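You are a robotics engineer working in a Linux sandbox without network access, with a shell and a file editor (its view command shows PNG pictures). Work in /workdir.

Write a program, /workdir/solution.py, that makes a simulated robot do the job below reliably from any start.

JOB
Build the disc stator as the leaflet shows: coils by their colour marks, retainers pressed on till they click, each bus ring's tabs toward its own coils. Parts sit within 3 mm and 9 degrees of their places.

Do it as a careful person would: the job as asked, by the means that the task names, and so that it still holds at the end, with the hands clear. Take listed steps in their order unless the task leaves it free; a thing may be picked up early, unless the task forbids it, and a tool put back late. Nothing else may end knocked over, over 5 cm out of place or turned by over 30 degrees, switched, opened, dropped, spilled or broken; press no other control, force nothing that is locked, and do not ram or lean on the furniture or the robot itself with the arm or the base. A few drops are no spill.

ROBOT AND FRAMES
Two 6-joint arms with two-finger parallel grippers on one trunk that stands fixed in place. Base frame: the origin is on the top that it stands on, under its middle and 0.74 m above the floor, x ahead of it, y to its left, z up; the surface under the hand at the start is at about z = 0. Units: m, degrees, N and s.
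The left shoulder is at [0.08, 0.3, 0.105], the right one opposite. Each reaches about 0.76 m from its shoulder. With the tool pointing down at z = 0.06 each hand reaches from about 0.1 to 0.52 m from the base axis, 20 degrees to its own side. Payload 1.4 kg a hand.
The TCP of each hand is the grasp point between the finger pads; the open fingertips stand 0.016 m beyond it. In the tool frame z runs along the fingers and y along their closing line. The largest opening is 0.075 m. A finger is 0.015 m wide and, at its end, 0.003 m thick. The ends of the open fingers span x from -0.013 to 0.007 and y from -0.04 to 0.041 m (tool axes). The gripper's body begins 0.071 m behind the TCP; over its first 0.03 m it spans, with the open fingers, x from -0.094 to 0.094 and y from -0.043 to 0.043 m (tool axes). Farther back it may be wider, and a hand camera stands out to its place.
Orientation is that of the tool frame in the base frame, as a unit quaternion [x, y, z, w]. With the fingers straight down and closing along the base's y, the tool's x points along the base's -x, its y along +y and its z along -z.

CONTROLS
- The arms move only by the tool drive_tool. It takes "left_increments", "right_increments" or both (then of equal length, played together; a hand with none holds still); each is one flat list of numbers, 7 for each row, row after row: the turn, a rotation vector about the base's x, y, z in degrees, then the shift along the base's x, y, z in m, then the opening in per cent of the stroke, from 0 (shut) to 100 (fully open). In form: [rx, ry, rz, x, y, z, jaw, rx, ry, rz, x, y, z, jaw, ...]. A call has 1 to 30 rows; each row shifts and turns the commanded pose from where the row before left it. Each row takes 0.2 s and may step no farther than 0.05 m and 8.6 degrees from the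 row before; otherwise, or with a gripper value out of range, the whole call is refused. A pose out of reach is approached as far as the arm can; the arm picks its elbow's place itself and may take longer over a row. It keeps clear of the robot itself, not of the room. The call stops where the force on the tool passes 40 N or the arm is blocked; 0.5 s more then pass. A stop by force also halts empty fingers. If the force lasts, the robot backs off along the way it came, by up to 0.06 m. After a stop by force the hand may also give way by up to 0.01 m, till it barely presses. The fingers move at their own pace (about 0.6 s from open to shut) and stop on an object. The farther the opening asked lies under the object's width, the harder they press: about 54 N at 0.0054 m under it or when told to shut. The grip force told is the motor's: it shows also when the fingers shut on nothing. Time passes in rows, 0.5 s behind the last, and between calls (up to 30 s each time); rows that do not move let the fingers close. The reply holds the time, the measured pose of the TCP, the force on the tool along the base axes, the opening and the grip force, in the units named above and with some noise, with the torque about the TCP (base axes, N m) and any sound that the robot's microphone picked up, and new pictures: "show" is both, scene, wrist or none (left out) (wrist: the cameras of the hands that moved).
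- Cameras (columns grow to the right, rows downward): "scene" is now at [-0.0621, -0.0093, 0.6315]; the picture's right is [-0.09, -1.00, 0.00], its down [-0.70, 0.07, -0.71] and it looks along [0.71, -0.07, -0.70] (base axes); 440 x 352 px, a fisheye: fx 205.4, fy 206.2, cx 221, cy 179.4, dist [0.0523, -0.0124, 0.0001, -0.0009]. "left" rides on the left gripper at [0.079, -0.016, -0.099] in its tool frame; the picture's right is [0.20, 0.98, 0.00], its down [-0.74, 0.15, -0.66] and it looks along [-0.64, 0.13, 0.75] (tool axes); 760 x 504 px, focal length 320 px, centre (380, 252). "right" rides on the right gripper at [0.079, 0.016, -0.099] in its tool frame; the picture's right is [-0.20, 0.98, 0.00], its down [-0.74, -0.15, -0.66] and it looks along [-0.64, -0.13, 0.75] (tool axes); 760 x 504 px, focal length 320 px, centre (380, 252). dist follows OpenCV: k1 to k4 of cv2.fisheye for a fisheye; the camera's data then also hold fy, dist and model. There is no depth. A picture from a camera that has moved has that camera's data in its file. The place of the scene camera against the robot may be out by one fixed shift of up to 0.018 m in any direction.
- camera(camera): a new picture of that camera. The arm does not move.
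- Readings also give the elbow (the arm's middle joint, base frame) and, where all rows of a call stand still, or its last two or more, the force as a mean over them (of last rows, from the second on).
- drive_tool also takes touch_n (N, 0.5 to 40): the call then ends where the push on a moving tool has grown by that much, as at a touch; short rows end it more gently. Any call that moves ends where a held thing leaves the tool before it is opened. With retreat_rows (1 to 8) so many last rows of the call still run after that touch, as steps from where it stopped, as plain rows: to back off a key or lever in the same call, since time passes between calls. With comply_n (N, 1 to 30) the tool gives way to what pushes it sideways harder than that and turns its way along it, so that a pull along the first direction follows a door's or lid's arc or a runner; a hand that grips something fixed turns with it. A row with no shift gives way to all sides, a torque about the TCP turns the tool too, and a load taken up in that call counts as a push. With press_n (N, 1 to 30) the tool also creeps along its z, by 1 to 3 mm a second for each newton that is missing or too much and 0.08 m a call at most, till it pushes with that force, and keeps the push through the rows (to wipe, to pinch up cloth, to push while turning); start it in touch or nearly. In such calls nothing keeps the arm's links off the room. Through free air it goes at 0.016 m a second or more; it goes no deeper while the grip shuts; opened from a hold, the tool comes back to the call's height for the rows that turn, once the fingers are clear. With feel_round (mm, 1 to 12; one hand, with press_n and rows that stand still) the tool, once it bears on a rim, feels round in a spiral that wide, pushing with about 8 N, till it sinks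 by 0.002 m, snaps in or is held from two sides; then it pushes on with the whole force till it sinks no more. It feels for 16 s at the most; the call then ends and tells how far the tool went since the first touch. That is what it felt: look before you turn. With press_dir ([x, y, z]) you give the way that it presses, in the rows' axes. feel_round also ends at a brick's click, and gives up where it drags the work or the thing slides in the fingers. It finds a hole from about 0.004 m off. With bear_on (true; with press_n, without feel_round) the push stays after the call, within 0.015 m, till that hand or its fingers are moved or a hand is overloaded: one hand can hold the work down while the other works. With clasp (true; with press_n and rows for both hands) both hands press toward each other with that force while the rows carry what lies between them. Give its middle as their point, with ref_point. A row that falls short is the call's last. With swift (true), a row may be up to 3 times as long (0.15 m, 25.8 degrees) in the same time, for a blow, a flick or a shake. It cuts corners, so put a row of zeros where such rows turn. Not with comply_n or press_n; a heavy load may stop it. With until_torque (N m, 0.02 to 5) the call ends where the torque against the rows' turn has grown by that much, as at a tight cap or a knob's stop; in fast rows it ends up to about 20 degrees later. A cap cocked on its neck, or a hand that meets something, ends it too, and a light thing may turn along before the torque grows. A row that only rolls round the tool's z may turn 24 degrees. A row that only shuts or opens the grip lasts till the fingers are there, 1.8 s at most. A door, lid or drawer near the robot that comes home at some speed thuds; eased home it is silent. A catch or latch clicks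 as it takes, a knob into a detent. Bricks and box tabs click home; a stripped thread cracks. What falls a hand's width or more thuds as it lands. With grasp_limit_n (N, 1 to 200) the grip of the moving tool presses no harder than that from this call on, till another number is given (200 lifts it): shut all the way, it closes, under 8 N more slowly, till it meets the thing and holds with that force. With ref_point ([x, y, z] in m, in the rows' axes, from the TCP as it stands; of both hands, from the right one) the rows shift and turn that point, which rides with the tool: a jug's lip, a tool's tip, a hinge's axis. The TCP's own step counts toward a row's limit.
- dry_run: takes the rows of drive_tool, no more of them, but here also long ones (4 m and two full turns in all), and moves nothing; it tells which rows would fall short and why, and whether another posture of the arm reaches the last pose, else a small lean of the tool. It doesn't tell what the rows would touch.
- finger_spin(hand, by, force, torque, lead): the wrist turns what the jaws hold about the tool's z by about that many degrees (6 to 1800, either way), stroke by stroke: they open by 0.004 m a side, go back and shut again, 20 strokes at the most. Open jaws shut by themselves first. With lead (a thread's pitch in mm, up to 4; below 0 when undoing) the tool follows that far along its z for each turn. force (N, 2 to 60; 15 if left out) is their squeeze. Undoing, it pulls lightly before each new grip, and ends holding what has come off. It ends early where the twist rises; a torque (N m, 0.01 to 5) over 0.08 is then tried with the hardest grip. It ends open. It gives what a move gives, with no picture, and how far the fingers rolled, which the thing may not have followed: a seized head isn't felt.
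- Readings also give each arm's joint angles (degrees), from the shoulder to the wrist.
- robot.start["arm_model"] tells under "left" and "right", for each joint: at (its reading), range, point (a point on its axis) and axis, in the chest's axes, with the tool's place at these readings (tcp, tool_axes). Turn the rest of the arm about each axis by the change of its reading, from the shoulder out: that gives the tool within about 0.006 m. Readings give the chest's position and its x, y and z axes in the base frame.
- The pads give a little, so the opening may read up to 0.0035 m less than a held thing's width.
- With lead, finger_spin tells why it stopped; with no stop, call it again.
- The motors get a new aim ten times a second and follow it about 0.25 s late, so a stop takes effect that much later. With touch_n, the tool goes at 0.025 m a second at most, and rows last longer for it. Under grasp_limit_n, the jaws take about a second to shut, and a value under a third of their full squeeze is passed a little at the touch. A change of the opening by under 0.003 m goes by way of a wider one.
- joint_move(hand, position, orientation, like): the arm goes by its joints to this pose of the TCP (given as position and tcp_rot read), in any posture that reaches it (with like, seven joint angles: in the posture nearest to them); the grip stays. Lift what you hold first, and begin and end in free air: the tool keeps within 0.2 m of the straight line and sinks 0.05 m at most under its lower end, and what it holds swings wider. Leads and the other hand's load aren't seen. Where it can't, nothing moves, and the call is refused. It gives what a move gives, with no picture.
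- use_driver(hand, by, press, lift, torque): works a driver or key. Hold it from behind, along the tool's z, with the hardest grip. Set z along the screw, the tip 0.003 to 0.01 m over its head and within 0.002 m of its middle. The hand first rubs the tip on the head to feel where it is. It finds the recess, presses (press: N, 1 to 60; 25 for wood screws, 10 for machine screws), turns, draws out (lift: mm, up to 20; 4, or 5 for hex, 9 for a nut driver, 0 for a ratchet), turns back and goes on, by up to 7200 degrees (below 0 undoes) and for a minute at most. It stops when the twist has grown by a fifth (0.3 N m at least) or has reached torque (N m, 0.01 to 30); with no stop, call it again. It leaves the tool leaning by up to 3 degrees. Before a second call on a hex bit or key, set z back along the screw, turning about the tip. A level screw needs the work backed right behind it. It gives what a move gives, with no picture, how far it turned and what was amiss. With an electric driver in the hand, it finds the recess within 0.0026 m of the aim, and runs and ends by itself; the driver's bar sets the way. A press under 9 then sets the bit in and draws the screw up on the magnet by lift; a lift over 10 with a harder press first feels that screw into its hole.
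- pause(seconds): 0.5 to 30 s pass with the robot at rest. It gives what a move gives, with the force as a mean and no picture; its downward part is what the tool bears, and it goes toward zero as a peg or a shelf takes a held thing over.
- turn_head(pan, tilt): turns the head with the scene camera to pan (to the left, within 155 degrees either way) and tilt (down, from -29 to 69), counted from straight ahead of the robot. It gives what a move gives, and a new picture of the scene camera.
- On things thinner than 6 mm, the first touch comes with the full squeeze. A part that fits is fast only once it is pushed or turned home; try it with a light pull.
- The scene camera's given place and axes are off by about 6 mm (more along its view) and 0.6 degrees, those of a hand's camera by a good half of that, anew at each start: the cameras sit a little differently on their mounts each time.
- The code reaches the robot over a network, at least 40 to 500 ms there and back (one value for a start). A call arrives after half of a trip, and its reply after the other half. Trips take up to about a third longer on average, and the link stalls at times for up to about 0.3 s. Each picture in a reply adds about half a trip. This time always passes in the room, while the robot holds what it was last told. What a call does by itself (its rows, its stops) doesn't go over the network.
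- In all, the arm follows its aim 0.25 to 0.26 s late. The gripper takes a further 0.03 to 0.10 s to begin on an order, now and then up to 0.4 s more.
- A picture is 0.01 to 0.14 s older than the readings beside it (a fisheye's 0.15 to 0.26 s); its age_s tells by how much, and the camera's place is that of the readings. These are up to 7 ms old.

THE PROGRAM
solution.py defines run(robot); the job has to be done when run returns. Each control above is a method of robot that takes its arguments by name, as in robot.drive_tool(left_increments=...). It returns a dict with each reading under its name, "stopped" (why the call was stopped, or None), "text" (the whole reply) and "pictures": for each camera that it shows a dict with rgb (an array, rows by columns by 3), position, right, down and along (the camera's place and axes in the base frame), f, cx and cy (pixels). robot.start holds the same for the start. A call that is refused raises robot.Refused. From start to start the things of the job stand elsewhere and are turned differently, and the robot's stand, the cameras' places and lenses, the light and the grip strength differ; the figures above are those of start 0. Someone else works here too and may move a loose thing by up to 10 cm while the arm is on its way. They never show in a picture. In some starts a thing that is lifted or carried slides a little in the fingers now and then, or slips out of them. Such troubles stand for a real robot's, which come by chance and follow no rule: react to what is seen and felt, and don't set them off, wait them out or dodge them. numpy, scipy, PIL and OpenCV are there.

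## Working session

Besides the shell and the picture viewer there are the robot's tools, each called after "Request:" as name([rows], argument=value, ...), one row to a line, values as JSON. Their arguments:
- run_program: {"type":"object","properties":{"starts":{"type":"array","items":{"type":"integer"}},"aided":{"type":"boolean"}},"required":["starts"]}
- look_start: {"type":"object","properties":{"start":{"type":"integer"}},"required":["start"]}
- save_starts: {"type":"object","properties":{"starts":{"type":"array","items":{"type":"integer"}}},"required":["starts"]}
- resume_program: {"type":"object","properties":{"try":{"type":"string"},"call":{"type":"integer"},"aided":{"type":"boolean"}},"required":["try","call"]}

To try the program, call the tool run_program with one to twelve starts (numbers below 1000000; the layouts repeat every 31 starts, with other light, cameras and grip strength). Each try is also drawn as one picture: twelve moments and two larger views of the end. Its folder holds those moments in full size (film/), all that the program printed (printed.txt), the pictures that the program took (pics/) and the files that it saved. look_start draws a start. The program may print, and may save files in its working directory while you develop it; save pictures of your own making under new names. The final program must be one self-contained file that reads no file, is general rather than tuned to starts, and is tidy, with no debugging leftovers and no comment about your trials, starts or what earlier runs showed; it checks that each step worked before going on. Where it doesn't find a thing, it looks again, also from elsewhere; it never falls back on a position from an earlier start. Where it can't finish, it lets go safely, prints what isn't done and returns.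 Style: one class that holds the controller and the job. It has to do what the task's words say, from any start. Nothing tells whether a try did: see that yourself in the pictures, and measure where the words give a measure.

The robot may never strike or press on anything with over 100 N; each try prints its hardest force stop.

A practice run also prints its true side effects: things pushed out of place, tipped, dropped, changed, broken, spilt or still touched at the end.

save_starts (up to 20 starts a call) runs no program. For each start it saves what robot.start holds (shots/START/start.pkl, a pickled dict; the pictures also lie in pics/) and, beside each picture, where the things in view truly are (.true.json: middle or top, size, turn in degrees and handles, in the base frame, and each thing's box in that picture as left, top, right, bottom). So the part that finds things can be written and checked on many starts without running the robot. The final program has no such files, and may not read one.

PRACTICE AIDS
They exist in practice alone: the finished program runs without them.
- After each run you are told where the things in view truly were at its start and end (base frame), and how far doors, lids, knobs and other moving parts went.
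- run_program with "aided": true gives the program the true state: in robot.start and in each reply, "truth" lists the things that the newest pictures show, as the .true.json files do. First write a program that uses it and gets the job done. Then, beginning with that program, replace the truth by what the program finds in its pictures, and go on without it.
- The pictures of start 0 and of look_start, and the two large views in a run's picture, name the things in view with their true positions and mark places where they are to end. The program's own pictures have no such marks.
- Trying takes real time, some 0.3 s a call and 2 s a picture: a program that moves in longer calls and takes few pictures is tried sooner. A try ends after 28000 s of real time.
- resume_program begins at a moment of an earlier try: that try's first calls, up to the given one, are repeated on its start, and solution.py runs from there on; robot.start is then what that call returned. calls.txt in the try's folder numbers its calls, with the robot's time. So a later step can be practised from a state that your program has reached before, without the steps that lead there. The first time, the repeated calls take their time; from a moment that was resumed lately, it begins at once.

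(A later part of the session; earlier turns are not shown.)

```bash
cd /workdir/src; sed -n 318,329p a_geometry.py; cat c_arm.py
```

```text
def settled(shape, pose):
    """A pose that is close to lying on the table, put exactly on it."""
    return standing(shape, pose @ aligning(rest_of(shape, pose).up, pose[2, :3]))


YOKE, LEAFLET, RETAINER = yoke_shape(), leaflet_shape(), retainer_shape()
COILS, RINGS = [coil_shape(colour) for colour in range(3)], [ring_shape(colour) for colour in range(3)]
LUMP = part_shape('unknown thing', None, [edges(lifted(polygon(24, 12), 16), 1, PLAIN)],
                  [lifted(polygon(24, 12), -16, 16)], [], rests=[])
COLUMN = Record(bodies=[prism(polygon(48, 12), 0, 450)], patches=[])

# ---------------------------------------------------------------- arms

JOINTS = [0, 1, 3, 4, 5, 6]
STROKE = 0.075
ROWS = 30                               # how many rows one call takes
CRUISE, RADII = 0.11, (0.2, 0.38)       # the height and the distances from its base at which a hand travels
HOVER = 0.04                            # how far over its grip a hand looks at a part
CARRY = 0.07                            # a part's height over the place where it is to be set down
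PLAY = 0.012                            # how much wider than a part the fingers come down on it
PITCHES = (0, 12, -15, 24, -30, 34, -38, 43, -43)
TURN_COST = 40                          # what each turn weighs that a part needs to get upright


def describe_arm(start, name):
    """An arm's model and state. Shift, bias and tip correct the model at its base, joints and tool.
    Mount and eye are the camera in the tool's frame, as it is told and as it is."""
    model, chest = start['arm_model'][name], np.array(start['chest position'])
    axes, points = np.array(model['axis'])[JOINTS], np.array(model['point'])[JOINTS] + chest
    limits = np.radians(model['range'])[JOINTS] + np.radians([2, -2])
    limits[2, 0] = np.radians(18)
    home = np.radians(model['at'])[JOINTS]
    mount = inverse(read_pose(start, name)) @ given_pose(start['pictures'][name])
    return Record(name=name, axes=axes / np.linalg.norm(axes, axis=1, keepdims=True), points=points, home=home,
                  tool=frame(Rotation.from_matrix(np.transpose(model['tool_axes'])).as_matrix(), model['tcp'] + chest),
                  base=flat(*points[0, :2]), side=np.sign(points[0, 1]), limits=limits, shift=flat(), bias=np.zeros(6),
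                  tip=flat(), mount=mount, eye=mount, angles=home, width=STROKE, opening=STROKE, held=None)


def read_pose(reply, name):
    return frame(Rotation.from_quat(reply[f'{name}_tcp_rot']).as_matrix(), reply[f'{name}_position'])


def chain(arm, angles):
    """The uncorrected model's tool pose, with the joints' axes and points."""
    pose, axes, points = np.eye(4), [], []
    for axis, point, angle in zip(arm.axes, arm.points, angles - arm.home):
        axes.append(pose[:3, :3] @ axis)
        points.append(apply(pose, point))
        turn = spin(axis * angle)
        pose = pose @ frame(turn, point - turn @ point)
    return pose @ arm.tool, np.array(axes), np.array(points)


def unchain(arm, goal, angles):
    """The angles near the given ones at which the uncorrected model has that pose, or None."""
    for _ in range(14):
        pose, axes, points = chain(arm, angles)
        turn = Rotation.from_matrix(goal[:3, :3] @ pose[:3, :3].T).as_rotvec()
        error = np.r_[goal[:3, 3] - pose[:3, 3], 0.2 * turn]
        if np.linalg.norm(error) < 1e-5:
            return angles
        jacobian = np.c_[np.cross(axes, pose[:3, 3] - points), 0.2 * axes].T
        step = np.linalg.solve(jacobian.T @ jacobian + 1e-6 * np.eye(6), jacobian.T @ error)
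        angles = angles + step * min(1, 0.5 / np.abs(step).max())
    return None


def tool_pose(arm, angles=None):
    """Where the fingers truly are at these readings."""
    return arm.shift @ chain(arm, (arm.angles if angles is None else angles) + arm.bias)[0] @ arm.tip


def solve(arm, goal, near=None, lenient=False):
    """The readings at which the fingers truly have that pose, or None if it is out of reach. Plans keep
    a margin that a lenient check, made on the way, does without."""
    wrist = apply(goal, np.array([-0.044, 0, -0.167])) - arm.base[:3, 3]
    if np.linalg.norm(wrist[:2]) > 0.62:
        return None
    if near is None:
        near = np.radians([-bearing(wrist), 35, 75, 65, 90, (bearing(-goal[:2, 0]) - bearing(wrist) + 180) % 360 - 180])
    angles = unchain(arm, inverse(arm.shift) @ goal @ inverse(arm.tip), near + arm.bias)
    return angles - arm.bias if angles is not None and leeway(arm, angles - arm.bias) > -1.5 * lenient else None


def leeway(arm, angles):
    """How many degrees the joint that is nearest to a limit has left."""
    return np.degrees(np.minimum(angles - arm.limits[:, 0], arm.limits[:, 1] - angles).min())


def ease(arm, angles):
    """Below zero near a joint's limit, or with the elbow so straight that the sagging arm cannot be held."""
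    return min(0, leeway(arm, angles), np.degrees(angles[2]) - 34)


def ascent(arm, angles, height):
    """The postures that lead up, as steeply as the arm can with ease, to where a hand travels."""
    pose, path = tool_pose(arm, angles), [angles]
    for _ in range(70):
        out = pose[:3, 3] * (1, 1, 0) - arm.base[:3, 3]
        radius = np.linalg.norm(out)
        low, aside = pose[2, 3] < height - 0.005, not RADII[0] <= radius <= RADII[1]
        across = frame(place=out / radius * (0.01 if radius < RADII[0] else -0.01)) @ pose
        upright = pose @ nudge(0.05 / (np.hypot(*pose[2, :2]) + 1e-9) * np.r_[0, 0, 0, pose[2, 1], -pose[2, 0], 0])
        steps = [(low, raised(pose, 0.01)), (low and aside, raised(across, 0.02)), (aside, across),
                 ((low or aside) and pose[2, 2] > -0.998, upright), (low, across)]
        for pose in (step for wanted, step in steps if wanted):
            angles = solve(arm, pose, path[-1], True)
            if angles is not None and ease(arm, angles) > ease(arm, path[-1]) - 0.01:
                path.append(angles)
                break
        else:
            break
    return path


def route(arm, goal):
    """The postures that lead up, across and down to the given one."""
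    hang = apply(arm.held.pose, arm.held.shape.corners)[:, 2].max() if arm.held else 0
    height = CRUISE + max(0, hang - 0.03)
    up, down = ascent(arm, arm.angles, height), ascent(arm, goal, height)
    for angles in np.linspace(up[-1], down[-1], 8)[1:-1]:
        pose = tool_pose(arm, angles)
        higher = solve(arm, raised(pose, max(0, height - 0.005 - pose[2, 3])), angles)
        up.append(angles if higher is None else higher)
    return up[1:] + down[::-1]


def paced(arm, path, pace):
    """One posture for each row that eases through the given ones, at most so far a row."""
    knots = [arm.angles]
    for angles in path:
        knots += list(np.linspace(knots[-1], angles, 2 + int(np.abs(angles - knots[-1]).max() / 0.05))[1:])
    poses = [chain(arm, angles)[0] for angles in knots]
    steps = np.array([offset(before, after) for before, after in zip(poses, poses[1:])])
    lengths = np.maximum(np.linalg.norm(steps[:, :3], axis=1), 0.32 * np.linalg.norm(steps[:, 3:], axis=1))
    along = np.r_[0, np.cumsum(lengths + 1e-9)]
    speeds = np.arange(1., int(along[-1] / pace) + 4)
    stations = np.cumsum(np.minimum(np.minimum(speeds, speeds[::-1]), 3))
    stations *= along[-1] / stations[-1]
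    return np.transpose([np.interp(stations, along, joint) for joint in np.transpose(knots)])


def batches(arm, postures):
    """The arguments of the calls that lead through the postures, in the robot's steps of 0.1 mm and 0.1 degrees."""
    rows, at = [], chain(arm, arm.angles)[0]
    for pose in (chain(arm, angles)[0] for angles in postures):
        turn = Rotation.from_matrix(pose[:3, :3] @ at[:3, :3].T).as_rotvec(degrees=True).round(1)
        shift = (pose[:3, 3] - at[:3, 3]).round(4)
        at = frame(spin(np.radians(turn)) @ at[:3, :3], at[:3, 3] + shift)
        rows.append([*turn, *shift, 100 * arm.opening / STROKE])
    return [{f'{arm.name}_increments': np.ravel(rows[first:first + ROWS]).tolist()} for first in range(0, len(rows), ROWS)]


def backed(tool, distance):
    """A tool's pose moved up, square to the fingers' closing line."""
    up = UP - tool[:3, 1] * tool[2, 1]
    return frame(place=distance * up / np.linalg.norm(up)) @ tool


def grip_pose(pose, way, pitch):
    """The tool in the frame of a part that lies so, for one of its grips and a forward pitch of the fingers."""
    upright = pose[2, 2] > 0.9
    ahead = np.cross(way.axis, UP if upright else pose[2, :3])
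    ahead /= np.linalg.norm(ahead)
    aim, depth = (np.interp(pitch, (-30, 0, 30), (-6, -1.5, 6)), way.depth) if upright else (0, 4 * MM)
    tool = pointing(0, pitch)
    tip = apply(tool, np.array([[-5.9, 0, 16], [6, 0, 16], [aim, 0, 16]]) * MM)
    return (frame(np.c_[ahead, way.axis, np.cross(ahead, way.axis)], way.centre)
            @ flat(-tip[2, 0], z=-depth - tip[:2, 2].min()) @ tool)


def headroom(tool, opening):
    """How far the hand keeps over the table."""
    return min(apply(tool, finger_points(opening))[:, 2].min(), apply(tool, HAND_POINTS)[:, 2].min() - 3 * MM)


def clearance(points, things):
    """How far the points keep from the things, at the least."""
    gaps = [(apply(inverse(pose), points) @ planes[:, :3].T + planes[:, 3]).max(1).min()
            for shape, pose in things for planes in shape.bodies]
    return min(gaps, default=1)


def strain(arm, pose, openings, things, room, lenient=False):
    """How awkward a pose is for an arm: 0 with that much room all round, infinite if it can't be taken."""
    least = -1.5 * MM if lenient else MM
    angles = solve(arm, pose, None, lenient) if headroom(pose, openings[-1]) > least else None
    if angles is None:
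        return np.inf
    points = apply(pose, np.vstack([HAND_POINTS] + [finger_points(opening) for opening in openings]))
    gap = min(clearance(points, things), points[:len(HAND_POINTS), 2].min())
    shortfalls = 1 - np.array([leeway(arm, angles) / 10, np.degrees(angles[2]) / 40, gap / room])
    return np.inf if gap < least else np.maximum(shortfalls, 0) @ (2, 8, 8)


def stroke_strain(arm, pose, lift, *terms):
    """The strain of coming down onto a pose from so much higher."""
    low = strain(arm, pose, *terms)
    return low if np.isinf(low) else low + strain(arm, backed(pose, lift), *terms)


def landings(shape, tool, width):
    """The poses in which a part so held can be let go on the table, each with the pose that it then tips
    into; the best first. The last resort is to let go with the fingers straight down."""
    options, back = [], -tool[:3, 2]
    for way, share in product(shape.rests + [rest(back, 3, 0)], (0, 0.5, 1)):
        pitch = np.degrees(np.arccos(np.clip(way.up @ back, -1, 1)))
        slack = min(share * way.slack, pitch)
        if pitch - slack <= 44 and (slack > 0 or share == 0):
            up = spin(offset(flat(), aligning(way.up, back))[3:] * slack / max(pitch, 1e-6)) @ way.up
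            pose = standing(shape, aligning(up, UP))
            fall = max(0, 1.1 * MM - headroom(pose @ tool, width + PLAY))
            if fall < 3.5 * MM or way.turns == 3:
                options.append(Record(pose=raised(pose, fall), final=standing(shape, pose @ aligning(way.up, up)),
                                      cost=TURN_COST * way.turns + (pitch - slack) / 6 + slack / 4 + 3 * fall / MM))
    return sorted(options, key=lambda option: option.cost)
```

```bash
cd /workdir/src; sed -n 1,340p d_job.py
```

```text
# ---------------------------------------------------------------- the job

class StatorBuilder:
    """Finds the parts, fits them to the yoke one by one and checks each. An action that goes wrong
    raises RuntimeError; the next one is then chosen from what the cameras show."""

    def __init__(self, robot):
        self.robot = robot
        self.arms = [describe_arm(robot.start, name) for name in ('left', 'right')]
        self.clicked = False    # whether a catch was last heard to take, rather than to let go
        self.read(robot.start)
        self.tables = {}        # the table's colour as each camera sees it
        self.yoke = self.leaflet = None
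        self.scene_shift = flat()
        self.stator = YOKE      # the yoke's shape with the parts that are on their seats
        self.loose = []         # the other things on the table, in the base frame
        self.lost = None        # where a part was when it got away
        self.missed = []        # the tool's poses at which the present part could not be gripped
        self.shifts = 0         # how often the present part has been set down
        self.seat_costs = {}
        self.sides = cycle((80, -80, 0))
        teeth = [flat(yaw=60 * k) @ flat(PIN_RADIUS * MM) for k in range(6)]
        seats = [(COILS[k % 3], teeth[k], COIL_SEAT) for k in (0, 3, 1, 4, 2, 5)]
        seats += [(RETAINER, tooth, TOOTH_TOP) for tooth in teeth]
        seats += [(RINGS[colour], flat(yaw=60 * colour), HUB_TOP + 8 * colour) for colour in range(3)]
        self.seats = [Record(shape=shape, pose=raised(place, height * MM + shape.half)) for shape, place, height in seats]

    def build(self):
        try:
            self.prepare()
            while self.seats:
                self.fit_next()
        except (RuntimeError, LookupError, self.robot.Refused) as trouble:
            print(f'Stopped: {trouble}.')
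        for action, arm in product((self.set_down, self.set_down, self.let_go, self.park), self.arms):
            if arm.held or action == self.park:
                with suppress(RuntimeError, self.robot.Refused):
                    action(arm)
        print('Not fitted: ' + ', '.join(seat.shape.name for seat in self.seats) if self.seats else 'The stator is built.')

    def prepare(self):
        for arm in self.arms:
            self.calibrate_camera(arm)
            self.park(arm)
        scene = self.scene_view()
        guess = self.find_yoke(scene)
        turns = [flat(0.58, 0.1, yaw=yaw) for yaw in range(-24, 25, 2)]
        self.leaflet = search(scene, LEAFLET, turns, grid(0.007, 0.15, 0.35, 0), 0.01)[0][1]
        places = [self.calibrate_arm(arm, guess) for arm in self.arms]
        middle = np.mean(places, axis=0)
        for arm, place in zip(self.arms, places):
            arm.shift = frame(place=middle - place)
        self.scene_shift = frame(place=middle - guess[:3, 3])
        self.yoke, self.leaflet = frame(self.yoke[:3, :3], middle), self.scene_shift @ self.leaflet
        self.survey()

    def fit_next(self):
        """Works on till one more part is on its seat."""
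        shape, count = self.seats[0].shape, len(self.seats)
        self.missed, self.shifts = [], 0
        for _ in range(40):
            try:
                self.advance(shape)
            except RuntimeError as trouble:
                print(f'Planning afresh for a {shape.name}: {trouble}.')
            if len(self.seats) < count:
                print(f'Fitted a {shape.name}.')
                return
        raise RuntimeError(f'a {shape.name} could not be fitted')

    def advance(self, shape):
        """Takes the next action that brings a part of that shape nearer to a seat."""
        self.seat_costs = {}
        arm = next((arm for arm in self.arms if arm.held), None)
        if arm is None:
            self.find(shape)
            if self.free(shape):
                self.pick(*self.choose_part(shape))
            return
        seat = self.choose_seat(arm, arm.held.shape, inverse(arm.held.pose), arm.held.width, True)
        if arm.held.shape is shape and arm.held.tries and np.isfinite(seat.cost):
            arm.held.tries -= 1
            self.insert(arm, seat.seat, seat.pose)
        else:
            self.set_down(arm)

    def free(self, shape):
        return [seat for seat in self.seats if seat.shape is shape]

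    def spare(self, shape):
        return [part for part in self.loose if part.shape is shape]

    # ------------------------------------------------------------ motion

    def read(self, reply):
        self.reply, sound = reply, reply.get('heard') or ''
        if 'snap' in sound or 'pop' in sound:
            self.clicked = 'pop' not in sound
        for arm in self.arms:
            told = np.radians(reply[f'{arm.name}_joint angles'])[JOINTS]
            angles = unchain(arm, read_pose(reply, arm.name), told)
            arm.angles, arm.width = told if angles is None else angles, reply[f'{arm.name}_grip_width']

    def drive(self, arm, postures, **options):
        """Sends one row for each posture. Tells whether nothing stopped the arm."""
        for batch in batches(arm, postures):
            self.read(self.robot.drive_tool(**batch, **options))
            if arm.held and (arm.width < 5 * MM or 'left the tool' in self.reply['text']):
                self.lost, arm.held = tool_pose(arm), None
                self.set_jaws(arm, STROKE)
                raise RuntimeError('it slipped out of the fingers')
            if self.reply['stopped']:
                return False
        return True

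    def move(self, arm, *goals, pace=0.01, **options):
        """Goes straight from pose to pose, as far as they are in reach. Tells whether nothing stopped it."""
        path = [arm.angles]
        for pose in (start @ nudge(share * offset(start, goal)) for start, goal in zip((tool_pose(arm),) + goals, goals)
                     for share in np.linspace(0, 1, 2 + int(distance(start, goal) / 0.005))[1:]):
            angles = solve(arm, pose, path[-1], True)
            if angles is None:
                break
            path.append(angles)
        return self.drive(arm, paced(arm, path, pace), **options)

    def approach(self, arm, goal):
        """Comes down onto a pose close by, as the sticky joints then come to rest alike each time."""
        above = backed(goal, max(5 * MM, tool_pose(arm)[2, 3] - goal[2, 3] - 2 * MM))
        return self.move(arm, above, goal, pace=0.003, touch_n=12)

    def travel(self, arm, goal):
        """Goes up, across and down to a pose, with the other arm parked."""
        self.make_way(arm)
        self.cross(arm, goal)

    def cross(self, arm, goal):
        angles = solve(arm, goal, None, True)
        if angles is None:
            raise RuntimeError('the place is out of reach')
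        for _ in range(3):
            if self.drive(arm, paced(arm, route(arm, angles), 0.04)) and alike(goal, tool_pose(arm), 0.02, 5):
                return
            if self.reply['stopped'] and 'left the tool' not in self.reply['text']:
                break
        raise RuntimeError('the arm was held up on its way')

    def is_clear(self, arm, goal):
        """Whether the arm would keep off the robot's body on its way to a pose in reach."""
        self.make_way(arm)
        postures = paced(arm, route(arm, solve(arm, goal, None, True)), 0.04)
        batch = batches(arm, postures[::-(len(postures) // ROWS + 1)][::-1])[0]
        return 'body' not in self.robot.dry_run(**batch)['text']

    def make_way(self, arm):
        for other in self.arms:
            if other is not arm:
                self.park(other)

    def park(self, arm):
        goal = arm.base @ flat(yaw=40 * arm.side) @ flat(0.21, z=0.13) @ pointing(0)
        if distance(tool_pose(arm), goal) > 0.04:
            self.cross(arm, goal)

    def set_jaws(self, arm, opening):
        arm.opening = min(opening, STROKE)
        self.drive(arm, [arm.angles] * 3)

    # ------------------------------------------------------------ calibration

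    def calibrate_camera(self, arm):
        """Finds how the camera sits on its mount from the outline of the open fingers, over another
        background if need be."""
        picture, fingers = self.robot.start['pictures'][arm.name], finger_shape(arm.width)
        self.tables[arm.name] = make_view(picture, given_pose(picture)).table
        for heading in (30, -20, 60, 0):
            view = make_view(picture, arm.mount, self.tables[arm.name])
            guess = search(view, fingers, [flat()], grid(1.5 * MM, 12 * MM, 12 * MM, 12 * MM), MM)[0][1]
            found = fit(view, fingers, guess, [], (5, 5, 5, 0.25, 0.25, 0.25))
            if found.share > 0.85:
                arm.eye = inverse(found.pose) @ arm.mount
                return
            self.cross(arm, arm.base @ flat(yaw=heading * arm.side) @ flat(0.24, z=0.14) @ pointing(0))
            picture = self.robot.camera(camera=arm.name)['pictures'][arm.name]
        raise RuntimeError(f'the {arm.name} camera does not show its fingers')

    def find_yoke(self, scene):
        turns = [flat(0.33, 0.05, yaw=yaw) for yaw in range(0, 180, 10)]
        for pan in (-15, 35, 10):
            score, pose = search(scene, YOKE, turns, grid(0.008, 0.22, 0.4, 0), 0.007)[0]
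            if score > 0.25:
                turns = [pose @ flat(yaw=yaw) for yaw in range(-6, 7, 2)]
                return search(scene, YOKE, turns, grid(0.002, 0.01, 0.01, 0), 0.005)[0][1]
            scene = self.scene_view(pan)
        raise LookupError('the yoke is not in sight')

    def calibrate_arm(self, arm, guess):
        """Fits the errors of an arm's readings to views of the yoke from several postures. Gives the
        yoke's place as that arm has it."""
        sights, self.yoke = [], guess
        for turn, back, pitch, lean in ((0, 0.02, 0, 0), (55, 0.1, 10, 0), (95, 0.02, 0, 8), (0, 0.14, 5, -8),
                                        (-55, 0.08, 0, 8), (-95, 0.02, 0, -8), (-20, 0.06, 20, 0), (25, -0.03, 0, 0)):
            pose = self.viewpoint(arm, self.yoke, turn, back, pitch, lean)
            if pose is not None:
                with suppress(RuntimeError):
                    self.travel(arm, pose)
                view = self.snap(arm)
                found = self.seek_yoke(view, self.in_hand(arm), 0.06, 5)
                if found.share > 0.6 and found.count > 60:
                    sights.append((arm.angles, inverse(view.pose) @ found.pose, found.information))
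                    self.adjust(arm, sights, guess)
        if len(sights) < 2:
            raise LookupError(f'the {arm.name} hand does not find the yoke')
        return self.yoke[:3, 3]

    def adjust(self, arm, sights, guess):
        """Solves for the joints' offsets, the tool's offset and the yoke's place."""
        spread = np.r_[np.radians([1, 1, 1, 1.5, 2.5, 2.5]), [3 * MM] * 3, np.radians([0.4] * 3), 0.015, 0.015, 8]
        play = np.diag(np.r_[[0.6 * MM] * 3, np.radians([0.12] * 3)] ** 2)
        weights = [np.linalg.inv(np.linalg.cholesky(np.linalg.inv(information + np.eye(6)) + play))
                   for _, _, information in sights]

        def misfit(scaled):
            values = scaled * spread
            arm.bias, arm.tip = values[:6], arm.eye @ nudge(values[6:12]) @ inverse(arm.eye)
            self.yoke = guess @ flat(*values[12:14], yaw=values[14])
            return np.concatenate([weight @ offset(tool_pose(arm, angles) @ arm.eye @ seen, self.yoke)
                                   for weight, (angles, seen, _) in zip(weights, sights)] + [scaled])

        return misfit(least_squares(misfit, np.zeros(15), loss='soft_l1', f_scale=2).x)

    # ------------------------------------------------------------ looking

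    def snap(self, arm):
        picture = self.robot.camera(camera=arm.name)['pictures'][arm.name]
        angles = unchain(arm, given_pose(picture) @ inverse(arm.mount), arm.angles)
        arm.angles = arm.angles if angles is None else angles
        return make_view(picture, tool_pose(arm) @ arm.eye, self.tables[arm.name])

    def scene_view(self, pan=10):
        picture = self.robot.turn_head(pan=pan, tilt=58)['pictures']['scene']
        view = make_view(picture, self.scene_shift @ given_pose(picture), self.tables.get('scene'))
        self.tables['scene'] = view.table
        return view

    def in_hand(self, arm):
        """The fingers and what they hold, as shapes and poses."""
        tool = tool_pose(arm)
        return [(finger_shape(arm.width), tool)] + ([(arm.held.shape, tool @ arm.held.pose)] if arm.held else [])

    def known(self, without=None):
        """The things on the table whose shapes are known, with their poses."""
        parts = [(part.shape, part.pose) for part in self.loose if part is not without and part.shape is not LUMP]
        return parts + [(self.stator, self.yoke), (LEAFLET, self.leaflet)]

    def obstacles(self, near, without=None):
        """Everything that stands on the table near a pose, as shapes and poses."""
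        things = [(part.shape, self.grounded(part.shape, part.pose)) for part in self.loose if part is not without]
        things += [(self.stator, levelled(self.yoke)), (COLUMN, flat())] + [(COLUMN, arm.base) for arm in self.arms]
        return [(shape, pose) for shape, pose in things if apart(pose, near) < 0.25] + [(LEAFLET, self.leaflet)]

    def on_table(self, shape, pose):
        """Whether a loose part lies on the table alone."""
        return apart(pose, self.yoke) > YOKE_RADIUS and rest_of(shape, pose) is not None

    def grounded(self, shape, pose):
        """A loose part's pose without the error in height and tilt of the view that showed it."""
        return settled(shape, pose) if self.on_table(shape, pose) else pose

    def seek_yoke(self, view, others, span, tilt):
        turns = [levelled(self.yoke) @ flat(yaw=yaw) for yaw in range(-12, 13, 4)]
        guess = search(view, self.stator, turns, grid(0.003, span, span, 0), 0.003, others)[0][1]
        return fit(view, self.stator, guess, others, (10, 10, 3 * tilt, tilt, tilt, 5), (14, 10, 8, 5, 3, 3))

    def track_yoke(self, arm, view):
        """Updates the yoke's pose to what this view shows. Tells whether it was made out. The parts on it
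        help to find it, but they have play, so its own edges decide."""
        hand, bare = self.in_hand(arm), Record(edges=YOKE.edges, bodies=self.stator.bodies)
        found = fit(view, self.stator, levelled(self.yoke), hand, (4, 4, 3, 0.8, 0.8, 1.5), (8, 5, 3, 3))
        if found.share < 0.6:
            found = max(found, self.seek_yoke(view, hand, 0.11, 2), key=lambda entry: entry.share)
        if found.share < 0.5 or found.count < 40:
            return False
        self.yoke = fit(view, bare, found.pose, hand, (1, 1, 1, 0.4, 0.4, 0.4), (3, 2, 2)).pose
        return True

    def track_held(self, arm, view):
        """Updates how the held part lies in the fingers. Tells whether it was made out."""
        tool, held, fingers = tool_pose(arm), arm.held, self.in_hand(arm)[:1]
        found = fit(view, held.shape, tool @ held.pose, fingers, (0.7, 0.7, 0.7, 1, 1, 2))
        if found.share < 0.75:
            tip = flat(z=0.012)
            turns = [tool @ tip @ nudge([0, 0, 0, 0, pivot, 0]) @ inverse(tip) @ held.pose
                     for pivot in np.radians(np.arange(-42, 43, 6))]
            shifts = grid(1.5 * MM, 12 * MM, 1.5 * MM, 12 * MM) @ tool[:3, :3].T
            fits = [fit(view, held.shape, pose, fingers, (5, 5, 5, 10, 10, 10))
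                    for _, pose in search(view, held.shape, turns, shifts, 1.2 * MM, fingers)[:4]]
            found = max(fits + [found], key=lambda entry: entry.count * entry.share)
        if found.share > 0.55:
            held.pose = inverse(tool) @ found.pose
        return found.share > 0.55

    def viewpoint(self, arm, target, turn=0, back=0, pitch=0, lean=0):
        """A pose from which the hand's camera sees a place on the table, or None."""
        heading = bearing(target[:2, 3] - arm.base[:2, 3]) + turn
        for farther, pitched in product(np.arange(0, 0.25, 0.03), (pitch, pitch + 12)):
            pose = flat(*target[:2, 3], CRUISE, heading) @ flat(-back - farther) @ pointing(0, pitched, lean)
            if strain(arm, pose, [STROKE], self.obstacles(pose), 0.012) < 2 and self.is_clear(arm, pose):
                return pose
        return None

    def look_at(self, target, turn=0, sought=None):
        """Looks at a place with the nearer hand, from the given side if it can."""
        for arm, more in product(sorted(self.arms, key=lambda arm: apart(arm.base, target)), (0, 40, -40, 80, -80, 120, -120)):
            pose = self.viewpoint(arm, target, turn + more)
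            if pose is not None:
                arm.opening = STROKE
                with suppress(RuntimeError):
                    self.travel(arm, pose)
                self.notice(arm, self.snap(arm), sought)
                return

    def notice(self, arm, view, sought=None):
        """Updates all that a hand's view shows. A sought shape is also looked for on top of other things."""
        found = fit(view, LEAFLET, self.leaflet, self.in_hand(arm), (15, 15, 0.5, 0.2, 0.2, 3), (20, 10, 4, 2))
        if found.count >= 12 and found.share > 0.7:
            self.leaflet = levelled(found.pose)
        tracked = apart(self.yoke, view.pose) < 0.25 and image_of(view, self.yoke[None, :3, 3])[1] and self.track_yoke(arm, view)
        if tracked and sought is not RETAINER:
            for seat in self.free(sought):
                if self.height_on(arm, view, seat) < 3 * MM:
                    self.fill(seat)
        for part in list(self.loose):
            if apart(part.pose, view.pose) < 0.35:
                self.review(arm, view, part)
        for shapes in (*zip(COILS, RINGS), [RETAINER]):
            anywhere = any(shape is sought for shape in shapes)
            self.discover(arm, view, shapes, anywhere, 0 if anywhere and tracked else YOKE_RADIUS + 0.012)
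```

```bash
cd /workdir/src; sed -n 341,678p d_job.py; cat build.sh; cat debug.py
```

```text
    def review(self, arm, view, part):
        """Measures a known part anew, or forgets it, if the view shows enough of its place."""
        shape, pose, others = part.shape, self.grounded(part.shape, part.pose), self.in_hand(arm) + self.known(part)
        if len(visible(view, shape, pose, others)) < 0.4 * len(facing(view, shape, pose)):
            return
        self.forget(part)
        if shape is not LUMP:
            found = max((fit(view, shape, start, others, (5, 5, 4, 2, 2, 5)) for start in (pose, part.pose)),
                        key=lambda entry: entry.share)
            if found.share < 0.8:
                pixel = image_of(view, pose[None, :3, 3])[0][0]
                again = identify(view, [shape], pixel, others, not self.on_table(shape, pose))
                found = again if again.shape and again.share > found.share + 0.05 else found
            if found.share > SURE:
                self.record(shape, right_way_up(view, shape, found.pose, others), view)

    def discover(self, arm, view, shapes, anywhere, keep_off):
        """Identifies the patches of one shade that aren't known things, as far as they keep off the yoke."""
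        tried = []
        for _ in range(12):
            others = self.in_hand(arm) + self.known()
            places = ((pixel, flat(*ground(view, pixel, 0.012))) for pixel in blobs(view, shapes[0].shade, others, anywhere))
            pixel, place = next(((pixel, place) for pixel, place in places
                                 if apart(place, view.pose) < 0.35 and apart(place, self.yoke) >= keep_off
                                 and all(np.linalg.norm(pixel - other) > 8 for other in tried)), (None, None))
            if pixel is None:
                return
            tried.append(pixel)
            found = identify(view, shapes, pixel, others, anywhere)
            if found.shape and apart(found.pose, self.yoke) >= keep_off - 0.005:
                self.record(found.shape, right_way_up(view, found.shape, found.pose, others), view)
            elif apart(place, self.yoke) > 0.125 and all(apart(place, part.pose) > 0.045 for part in self.loose):
                self.loose.append(Record(shape=LUMP, pose=standing(LUMP, place), view=view))

    def record(self, shape, pose, view=None):
        """Notes a loose part, in place of what was thought to lie there."""
        self.loose = [part for part in self.loose
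                      if apart(part.pose, pose) > (0.05 if part.shape is LUMP else 0.022 * (part.shape.shade == shape.shade))]
        self.loose.append(Record(shape=shape, pose=pose, view=view))

    def forget(self, part):
        self.loose = [other for other in self.loose if other is not part]

    def survey(self):
        """Has a hand look at every patch in the scene camera's picture that is not a known part."""
        for arm in self.arms:
            self.park(arm)
        scene, fixed = self.scene_view(), [(self.stator, self.yoke), (LEAFLET, self.leaflet)]
        hints = [(flat(*ground(scene, pixel, 0.012)), shade) for shade in range(4) for pixel in blobs(scene, shade, fixed)]
        for place, shade in sorted(hints, key=lambda hint: -hint[0][1, 3]):
            if (min(apart(place, arm.base) for arm in self.arms) < 0.7 and apart(place, self.yoke) > YOKE_RADIUS + 0.008
                    and all(part.shape.shade != shade or apart(part.pose, place) > 0.03 for part in self.loose)):
                self.look_at(place)

    def find(self, shape):
        """Looks again, and from elsewhere, till a part is known for each free seat of that shape."""
        def lacking():
            return len(self.spare(shape)) < len(self.free(shape))

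        if lacking() and self.lost is not None:
            self.look_at(self.lost, 0, shape)
        if lacking():
            self.survey()
        places = [part.pose for part in self.spare(LUMP)] + [self.yoke] + [self.lost] * (self.lost is not None)
        sweep = [(arm.base @ flat(yaw=heading * arm.side) @ flat(radius), 0)
                 for radius, heading in product((0.3, 0.45, 0.17), (40, 0, 75, -40, -80)) for arm in self.arms]
        for place, turn in [(place, turn) for turn in (0, 80, -80) for place in places] + sweep:
            if lacking():
                self.look_at(place, turn, shape)
        self.lost = None
        if lacking() and not self.spare(shape):
            raise LookupError(f'no {shape.name} is found')

    # ------------------------------------------------------------ planning

    def seat_strain(self, arm, shape, target, tool, lenient=False):
        """The strain of lowering a part, with the tool so on it, to a pose in the yoke's frame."""
        if tool[2, 2] > -np.cos(np.radians(27)):
            return np.inf
        lift, width = shape.entry + shape.half + 12 * MM - target[2, 3], shape.grips[0].width
        return stroke_strain(arm, levelled(self.yoke) @ target @ tool, lift, (width, width + 6 * MM),
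                             self.obstacles(self.yoke), 2.8 * MM, lenient)

    def choose_seat(self, arm, shape, tool, width, lenient=False):
        """The free seat, and the part's pose on it, that an arm reaches best with its tool so on the part."""
        best = Record(cost=np.inf)
        for seat, turn in product(self.free(shape), range(0, 360, shape.repeat)):
            if width == shape.grips[0].width and best.cost > 0.5:
                cost = self.seat_strain(arm, shape, seat.pose @ flat(yaw=turn), tool, lenient)
                best = Record(cost=cost, seat=seat, pose=seat.pose @ flat(yaw=turn)) if cost < best.cost else best
        return best

    def seat_cost(self, arm, shape, tool, width):
        """The cost of the best seat, which is the same for all holds that the part's symmetry makes alike."""
        tool = flat(yaw=-((bearing(tool[:2, 1]) + 1) // shape.repeat * shape.repeat)) @ tool
        key = arm.name, shape.name, *tool.round(3).ravel()
        if key not in self.seat_costs:
            self.seat_costs[key] = self.choose_seat(arm, shape, tool, width).cost + 3 * apart(arm.base, self.yoke)
        return self.seat_costs[key]

    def best_hold(self, arm, shape, pose, bound, part=None):
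        """The hold on a part lying so that leads to a seat most easily, if any costs less than the bound.
        A detour is a hold by which the part is first set down elsewhere, or turned."""
        best, things, lying = Record(cost=bound, tool=None), self.obstacles(pose, part), rest_of(shape, pose)
        detour = 12 * (1 + self.shifts)
        least = detour + TURN_COST * (lying.turns - 1) if lying and lying.turns else 0
        stubs = [(Record(bodies=shape.bodies[1:]), flat())]
        for pitch, way in product(PITCHES, shape.grips):
            cost = abs(pitch) / 6 + way.cost
            if cost + least >= best.cost or abs(pose[2, :3] @ way.axis) > 0.6:
                continue
            tool = grip_pose(pose, way, pitch)
            if clearance(apply(tool, finger_points(way.width + PLAY)), stubs) > MM:
                cost += stroke_strain(arm, pose @ tool, HOVER, [way.width + PLAY], things, 0.008)
                cost += 15 * sum(alike(pose @ tool, other, 0.015, 10) for other in self.missed)
                if cost + least < best.cost:
                    onward = direct = self.seat_cost(arm, shape, tool, way.width)
                    if direct > detour and cost + detour < best.cost:
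                        onward = min(direct, detour + landings(shape, tool, way.width)[0].cost)
                    if cost + onward < best.cost:
                        best = Record(cost=cost + onward, tool=tool, width=way.width, direct=onward == direct)
        return best

    def choose_part(self, shape):
        """The arm, the part and the hold that lead to a seat most easily. A part that has fallen on the
        yoke comes first; if none can be gripped, what lies in the way is moved."""
        wanted = sorted(self.spare(shape), key=lambda part: apart(part.pose, self.yoke))
        strays = [part for part in wanted if apart(part.pose, self.yoke) < YOKE_RADIUS + shape.radius / 2]
        others = [part for part in self.loose if part.shape is not LUMP and part.shape is not shape
                  and any(apart(part.pose, one.pose) < 0.09 for one in wanted)]
        for parts in (strays, wanted, others):
            best = None, None, Record(cost=np.inf)
            for part, arm in sorted(product(parts, self.arms), key=lambda pair: apart(pair[0].pose, pair[1].base)):
                hold = self.best_hold(arm, part.shape, self.grounded(part.shape, part.pose), best[2].cost - 0.5, part)
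                best = best if hold.tool is None else (arm, part, hold)
            if best[0]:
                return best
        self.look_at(wanted[0].pose, next(self.sides), shape)
        raise RuntimeError('no hand can grip it where it lies')

    def is_bare(self, place, shape, margin):
        return apart(place, self.yoke) > YOKE_RADIUS + shape.radius + margin and all(
            apart(place, part.pose) > part.shape.radius + shape.radius + margin for part in self.loose)

    def choose_spot(self, arm):
        """A free place for the held part from which the way to a seat is short: the pose in which it is
        let go, and the one in which it then lies."""
        shape, tool = arm.held.shape, inverse(arm.held.pose)
        fitter = min(self.arms, key=lambda one: min(self.seat_cost(one, shape, grip_pose(flat(), way, pitch), way.width)
                                                    for way, pitch in product(shape.grips[:2], PITCHES[:3])))
        places = [flat(x, y) for x, y, _ in grid(0.03, 0.18, 0.45, 0) + (0.29, 0.1, 0)]
        places = sorted((place for place in places if self.is_bare(place, shape, 0.03)),
                        key=lambda place: sum((apart(place, one.base) - 0.28) ** 2 for one in (arm, fitter)))
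        for landing in landings(shape, tool, arm.held.width):
            best, count = Record(cost=np.inf), 0
            for place, turn in product(places, (0, 45, -45, 90, -90)):
                place = place @ flat(yaw=bearing(place[:2, 3] - arm.base[:2, 3]) - bearing(-(landing.pose @ tool)[:2, 0]) + turn)
                cost = stroke_strain(arm, place @ landing.pose @ tool, CARRY, [arm.held.width + PLAY], self.obstacles(place), 0.008)
                if cost < min(6, best.cost):
                    cost += min(self.best_hold(one, shape, place @ landing.final, min(best.cost, 200) - cost).cost
                                for one in self.arms)
                    if cost < best.cost - 0.1:
                        best = Record(cost=cost, pose=place @ landing.pose, final=place @ landing.final)
                    count += 1
                    if best.cost < 2 + count / 3 or count > 40:
                        break
            if count:
                return best
        raise RuntimeError('there is no free place for it')

    # ------------------------------------------------------------ handling

    def refind(self, arm, shape, pose):
        """Looks at the part that lay at that pose; gives it and its pose, turned as it was."""
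        view = self.snap(arm)
        self.notice(arm, view)
        options = [(part, part.pose @ flat(yaw=turn) @ flip) for part in self.spare(shape) if part.view is view
                   for turn in range(0, 360, shape.repeat) for flip in [flat()] + [FLIP] * (not len(shape.signs.edges))]
        options = [(part, now) for part, now in options if alike(pose, now, 0.035, 15)]
        if not options:
            self.lost = pose
            raise RuntimeError('it is no longer as it lay')
        return min(options, key=lambda option: np.linalg.norm(offset(pose, option[1]) * (1, 1, 1, 0.01, 0.01, 0.01)))

    def pick(self, arm, part, hold):
        shape, pose, opening = part.shape, self.grounded(part.shape, part.pose), hold.width + PLAY
        self.missed.append(pose @ hold.tool)
        arm.opening = STROKE
        if len(self.missed) < 15 and not self.is_clear(arm, pose @ hold.tool):
            raise RuntimeError("the robot's own body is in the way")
        self.travel(arm, backed(pose @ hold.tool, HOVER))
        part, pose = self.refind(arm, shape, pose)
        if np.isinf(strain(arm, self.grounded(shape, pose) @ hold.tool, [opening], self.obstacles(pose, part), MM, True)):
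            raise RuntimeError('there is no room for the fingers')
        arm.opening = min(opening, STROKE)
        self.move(arm, backed(pose @ hold.tool, HOVER - 0.008))
        self.move(arm, backed(pose @ hold.tool, MM), touch_n=10)
        for attempt in range(5):
            part, pose = self.refind(arm, shape, pose)
            if alike(pose @ hold.tool, tool_pose(arm), (2 + 0.4 * attempt) * MM, 2.5 + attempt):
                break
            self.approach(arm, pose @ hold.tool)
        else:
            raise RuntimeError('the fingers do not get around it')
        self.set_jaws(arm, 0)
        if abs(arm.width - hold.width + MM) > 4 * MM:
            self.set_jaws(arm, opening)
            raise RuntimeError('the fingers did not close on it')
        self.forget(part)
        self.missed.pop()
        held = inverse(tool_pose(arm)) @ pose
        held[1, 3] = inverse(hold.tool)[1, 3]
        arm.held = Record(shape=shape, pose=held, width=hold.width, tries=2 * hold.direct)
        self.move(arm, backed(tool_pose(arm), HOVER))
        self.track_held(arm, self.snap(arm))

    def release(self, arm, play, lift):
        width, arm.held = arm.held.width, None
        self.set_jaws(arm, width + play)
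        self.move(arm, backed(tool_pose(arm), lift))

    def let_go(self, arm):
        """Lowers the held part onto whatever lies below it."""
        self.press(arm, 0.2, 4)
        self.release(arm, PLAY, HOVER)

    def set_down(self, arm):
        """Puts the held part on a bare piece of the table, as nearly upright as the hold allows."""
        held = arm.held
        spot, pose = self.choose_spot(arm), held.pose
        self.travel(arm, raised(spot.pose, CARRY) @ inverse(held.pose))
        view = self.snap(arm)
        self.track_held(arm, view)
        self.notice(arm, view)
        if not self.is_bare(spot.pose, held.shape, 0.015):
            raise RuntimeError('the place chosen for it is taken')
        if not alike(pose, held.pose, 0.01, 8):
            raise RuntimeError('it has shifted in the fingers')
        if self.move(arm, raised(spot.pose, 0.015) @ inverse(held.pose), touch_n=8):
            self.move(arm, raised(spot.pose, -0.02) @ inverse(held.pose), pace=0.002, touch_n=4)
        self.shifts += 1
        self.lost = spot.final
        self.record(held.shape, tool_pose(arm) @ held.pose @ inverse(spot.pose) @ spot.final)
        self.release(arm, PLAY, HOVER + 0.005)
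        self.set_jaws(arm, STROKE)
        self.notice(arm, self.snap(arm))

    def misplacement(self, arm, target):
        """How the held part lies off a pose in the yoke's frame, by a new picture that shows both."""
        view = self.snap(arm)
        if not self.track_held(arm, view):
            raise RuntimeError('it is not made out in the fingers')
        if not self.track_yoke(arm, view):
            raise RuntimeError('the yoke is not made out')
        return offset(self.yoke @ target, tool_pose(arm) @ arm.held.pose)

    def line_up(self, arm, target, height):
        """Brings the held part so high over a pose in the yoke's frame."""
        above = raised(target, height)
        for attempt in range(12):
            error = self.misplacement(arm, above)
            if np.isinf(self.seat_strain(arm, arm.held.shape, target, inverse(arm.held.pose), True)):
                raise RuntimeError('it has shifted in the fingers')
            if (np.linalg.norm(error[:2]) < (0.6 + 0.1 * attempt) * MM and abs(error[2]) < 2.5 * MM
                    and np.abs(error[3:]).max() < np.radians(1.5 + 0.15 * attempt)):
                return
            left = error * np.r_[[0.25 * (np.linalg.norm(error[:2]) < 2 * MM)] * 2, 0, 0, 0, 0]
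            self.approach(arm, self.yoke @ above @ nudge(left) @ inverse(arm.held.pose))
        raise RuntimeError('it does not line up with its seat')

    def press(self, arm, depth, force):
        """Goes down till the push has grown by that force."""
        self.move(arm, raised(tool_pose(arm), -depth), pace=0.003, touch_n=force)

    def insert(self, arm, seat, target):
        """Lowers the held part onto a seat and lets go. A retainer must click, or be seen to lie as low
        as one that has."""
        shape = arm.held.shape
        entry = shape.entry + shape.half - target[2, 3]
        self.travel(arm, levelled(self.yoke) @ raised(target, entry + 12 * MM) @ inverse(arm.held.pose))
        for _ in range(3):
            self.line_up(arm, target, entry + 3 * MM)
            self.clicked = False
            for force in (6, 12):
                self.press(arm, entry + 13 * MM, force)
                height = 0 if self.clicked else self.misplacement(arm, target)[2]
                if not 3.5 * MM < height < entry - MM:
                    break
            if height < 4 * MM:
                break
            self.move(arm, raised(tool_pose(arm), entry + 8 * MM - height), touch_n=10)
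        else:
            raise RuntimeError('it does not go onto its seat')
        self.release(arm, 6 * MM, entry + 12 * MM)
        height = self.inspect(arm, seat)
        if shape is RETAINER and (self.clicked or height < 4 * MM):
            self.press_home(arm, seat)
            height = self.inspect(arm, seat)
        if not (self.clicked or height < 1.6 * MM if shape is RETAINER else height < 3 * MM):
            self.lost = self.yoke
            raise RuntimeError('it is not seen on its seat')
        self.fill(seat)

    def press_home(self, arm, seat):
        """Presses on a retainer's top with the shut fingertips, which cannot draw it out of its catch again."""
        opening, points = arm.opening, apply(tool_pose(arm), finger_points(0))
        tip = points[points[:, 2] < points[:, 2].min() + MM].mean(axis=0)
        above = frame(place=raised(self.yoke @ seat.pose, seat.shape.half + 12 * MM)[:3, 3] - tip) @ tool_pose(arm)
        self.move(arm, above)
        self.set_jaws(arm, 0)
        for force in (8, 16):
            self.press(arm, 0.035, force)
            if self.clicked:
                break
        self.move(arm, raised(tool_pose(arm), 0.016))
        self.set_jaws(arm, opening)

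    def inspect(self, arm, seat):
        view = self.snap(arm)
        self.track_yoke(arm, view)
        return self.height_on(arm, view, seat)

    def height_on(self, arm, view, seat):
        """How high over a seat the view shows its part; infinite if it isn't there."""
        target = self.yoke @ seat.pose
        found = fit(view, seat.shape, target, self.in_hand(arm) + [(self.stator, self.yoke)], (1, 1, 5, 2, 2, 3))
        height = offset(target, found.pose)[2]
        seen = found.share > 0.55 and found.count >= 25 and alike(raised(target, max(height, 0)), found.pose, 3 * MM, 6)
        return height if seen else np.inf

    def fill(self, seat):
        self.seats = [other for other in self.seats if other is not seat]
        self.loose = [part for part in self.loose if distance(part.pose, self.yoke @ seat.pose) > 0.01]
        self.stator = joined([(self.stator, flat()), (seat.shape, seat.pose)])


def run(robot):
    StatorBuilder(robot).build()
#!/bin/bash
cd /workdir/src
cat a_geometry.py b_vision.py c_arm.py d_job.py > core.py
if [ "$1" = final ]; then cp core.py ../solution.py; else cat core.py debug.py $1 > ../solution.py; fi
python3 -c "import ast;ast.parse(open('/workdir/solution.py').read())"


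# ======== development logging ========
import pickle as _pk, time as _tm, functools as _ft
np.set_printoptions(suppress=True, linewidth=220, precision=2)
_S = Record(n=0, depth=0, pics=[], last=None, t0=_tm.time(), quiet=0)
_F = open('dbg.txt', 'w'); _print = print
def _p(*a): _print('  ' * _S.depth + ' '.join(str(x) for x in a), file=_F, flush=True)
def print(*a):
    _p(*a)
    if not a[0].startswith('Fitted'): _print(f'#{_S.n}', *a)
def _o(e): return str(np.r_[e[:3] * 1e3, np.degrees(e[3:])].round(2))
def _w(T): return str(np.r_[T[:3, 3] * 1e3, bearing(T[:2, 0]), np.degrees(np.arccos(np.clip(T[2, 2], -1, 1)))].round(1))
class _Robot:
    def __init__(s, r): s.r = r; s.start = r.start; s.Refused = r.Refused
    def __getattr__(s, k):
        def f(**kw):
            _S.n += 1
            out = getattr(s.r, k)(**kw)
            extra = [l for l in out['text'].split('\n') if not l.startswith(('left_', 'right_', 'time', 'chest', 'head', 'left joints', 'right joints'))]
            if k == 'drive_tool' and extra:
                h = 'left' if 'left_increments' in kw else 'right'
                _p(f'#{_S.n}', {a: b for a, b in kw.items() if 'incr' not in a}, 'F', out[h + '_ft_force'], 'z', out[h + '_position'][2], 'w', out[h + '_grip_width'], ' | '.join(extra).replace('the force on the tool changed by as much as was asked; the commanded pose now lies on the row\'s line, as far along as the tool got', 'TOUCH')[:230])
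            elif k == 'dry_run' and 'every row' not in out['text']: _p(f'#{_S.n} DRY', out['text'][-170:])
            elif 'heard' in out['text'] or 'heard' in out: _p(f'#{_S.n}', k, 'HEARD', out.get('heard'), extra)
            if 'truth' in out: _S.truth = out['truth']
            return out
        return f
def _wrap(name, before=None, after=None, nest=False):
    g = getattr(StatorBuilder, name)
    @_ft.wraps(g)
    def f(self, *a, **k):
        t = _tm.process_time(); st = before(self, *a, **k) if before else None
        _S.depth += nest
        try: r = g(self, *a, **k)
        finally: _S.depth -= nest
        _S.dt = _tm.process_time() - t
        if after: after(self, r, st, *a, **k)
        return r
    setattr(StatorBuilder, name, f)
_fit = fit
def fit(view, shape, pose, others, spread, *a):
    _S.last = r = _fit(view, shape, pose, others, spread, *a)
    if hasattr(view, 'log'): view.log.append((getattr(shape, 'name', 'leaflet' if shape is LEAFLET else 'yoke'), pose, r.pose, r.share, r.count))
    return r
def _snap(self, v, st, arm):
    v.log = []; v.n = _S.n
    _S.pics.append(dict(n=_S.n, hand=arm.name, pose=v.pose, table=v.table, tool=tool_pose(arm), width=arm.width, log=v.log, yoke=self.yoke, angles=arm.angles, leaflet=self.leaflet,
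                        held=arm.held and (arm.held.shape.name, arm.held.pose), fitted=list(_S.fitted), loose=[(p.shape.name, p.pose) for p in self.loose]))
_S.fitted = []
_wrap('snap', after=_snap)
_wrap('calibrate_camera', after=lambda s, r, st, arm: _p('camera', arm.name, _o(offset(arm.mount, arm.eye)), _S.last.share))
_wrap('adjust', after=lambda s, r, st, arm, sg, *a: _p('adjust', arm.name, len(sg), 'share %.2f %d' % (_S.last.share, _S.last.count), 'rms %.2f' % np.sqrt(np.mean(r[:-15] ** 2)), np.degrees(arm.bias), _o(offset(np.eye(4), arm.tip)), _w(s.yoke)))
_wrap('survey', lambda s, *a: _p('survey'), lambda s, r, st, *a: _p('leaflet', _w(s.leaflet), *['\n    ' + p.shape.name + _w(p.pose) for p in s.loose]), 1)
_wrap('look_at', lambda s, t, turn=0, sought=None: _p(f'#{_S.n} look', _w(t), turn, sought and sought.name))
def _nt(s, r, st, arm, v, *a):
    gone = [p for p in st if not any(q.shape is p.shape and distance(p.pose, q.pose) < 0.02 for q in s.loose)]
    new = [p for p in s.loose if not any(q.shape is p.shape and distance(p.pose, q.pose) < 0.02 and abs(p.pose[2, 2] - q.pose[2, 2]) < 0.1 for q in st)]
    _S.pics[-1]['after'] = [(p.shape.name, p.pose) for p in s.loose if p.view is v]
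    if gone or new or _S.dt > 2: _p(f'  #{_S.n} notice cpu {_S.dt:.1f}', *['-' + p.shape.name + _w(p.pose) for p in gone], *['+' + p.shape.name + _w(p.pose) for p in new])
_wrap('notice', lambda s, *a: list(s.loose), _nt)
_wrap('choose_part', after=lambda s, r, st, *a: _p(f'#{_S.n} t={s.reply["time"]} choose', r[0].name, r[1].shape.name, _w(r[1].pose), 'pitch %.0f' % np.degrees(np.arcsin(-(r[1].pose @ r[2].tool)[2, 0])), 'w', r[2].width, 'cost %.1f cpu %.1f' % (r[2].cost, _S.dt)))
_wrap('choose_spot', after=lambda s, r, st, arm: _p('spot', _w(r.pose), '->', _w(r.final), 'pitch %.0f' % np.degrees(np.arcsin(-(r.pose @ inverse(arm.held.pose))[2, 0])), 'cost %.1f cpu %.1f' % (r.cost, _S.dt)))
_wrap('pick', nest=1)
_wrap('refind', after=lambda s, r, st, arm, *a: _p(f'#{_S.n} refind', _w(r[1]), 'tool', _w(tool_pose(arm)), 'cpu %.1f' % _S.dt))
def _best(v, name): return '%.2f %d' % max([(l[3], l[4]) for l in v.log if l[0] == name] or [(0, 0)])
_wrap('track_held', lambda s, arm, v, *a: arm.held.pose, lambda s, r, st, arm, v, *a: _p(f'#{_S.n} held', _o(offset(st, arm.held.pose)), _best(v, arm.held.shape.name), 'w', arm.width, '' if r else 'NOT SEEN'))
def _ty(s, r, st, arm, v):
    m = ''
    if arm.held and getattr(_S, 'seat', None) is not None: m = 'ERR ' + _o(offset(s.yoke @ _S.seat, tool_pose(arm) @ arm.held.pose))
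    if arm.held or not r or _S.dt > 0.5: _p(f'   #{_S.n} yoke', _w(s.yoke), '/'.join('%.2f %d' % l[3:] for l in v.log if l[0] == 'yoke'), m, '' if r else 'NOT SEEN', 'cpu %.1f' % _S.dt)
_wrap('track_yoke', after=_ty)
def _ins(s, arm, seat, target): _S.seat = target; _p(f'#{_S.n} insert', arm.name, 'seat', _w(target), 'held', _w(inverse(arm.held.pose)))
_wrap('insert', _ins, nest=1)
_wrap('set_down', lambda s, *a: _p(f'#{_S.n} set down'), nest=1)
def _ck(s, r, st, arm, v, seat, *a):
    _p(f'#{_S.n} CHECK {r * 1e3:.2f} {_S.last.share:.2f} {_S.last.count}', _o(offset(s.yoke @ seat.pose, _S.last.pose)), 'clicked' * s.clicked)
_wrap('height_on', after=_ck)
_wrap('fill', after=lambda s, r, st, seat: _S.fitted.append((seat.shape.name, seat.pose)))
_wrap('press_home', lambda s, *a: _p(f'#{_S.n} press home'), nest=1)
def run(robot):
    try: StatorBuilder(_Robot(robot)).build()
    finally:
        _pk.dump(_S.pics, open('log.pkl', 'wb')); print('cpu %.0f real %.0f' % (_tm.process_time(), _tm.time() - _S.t0))
```

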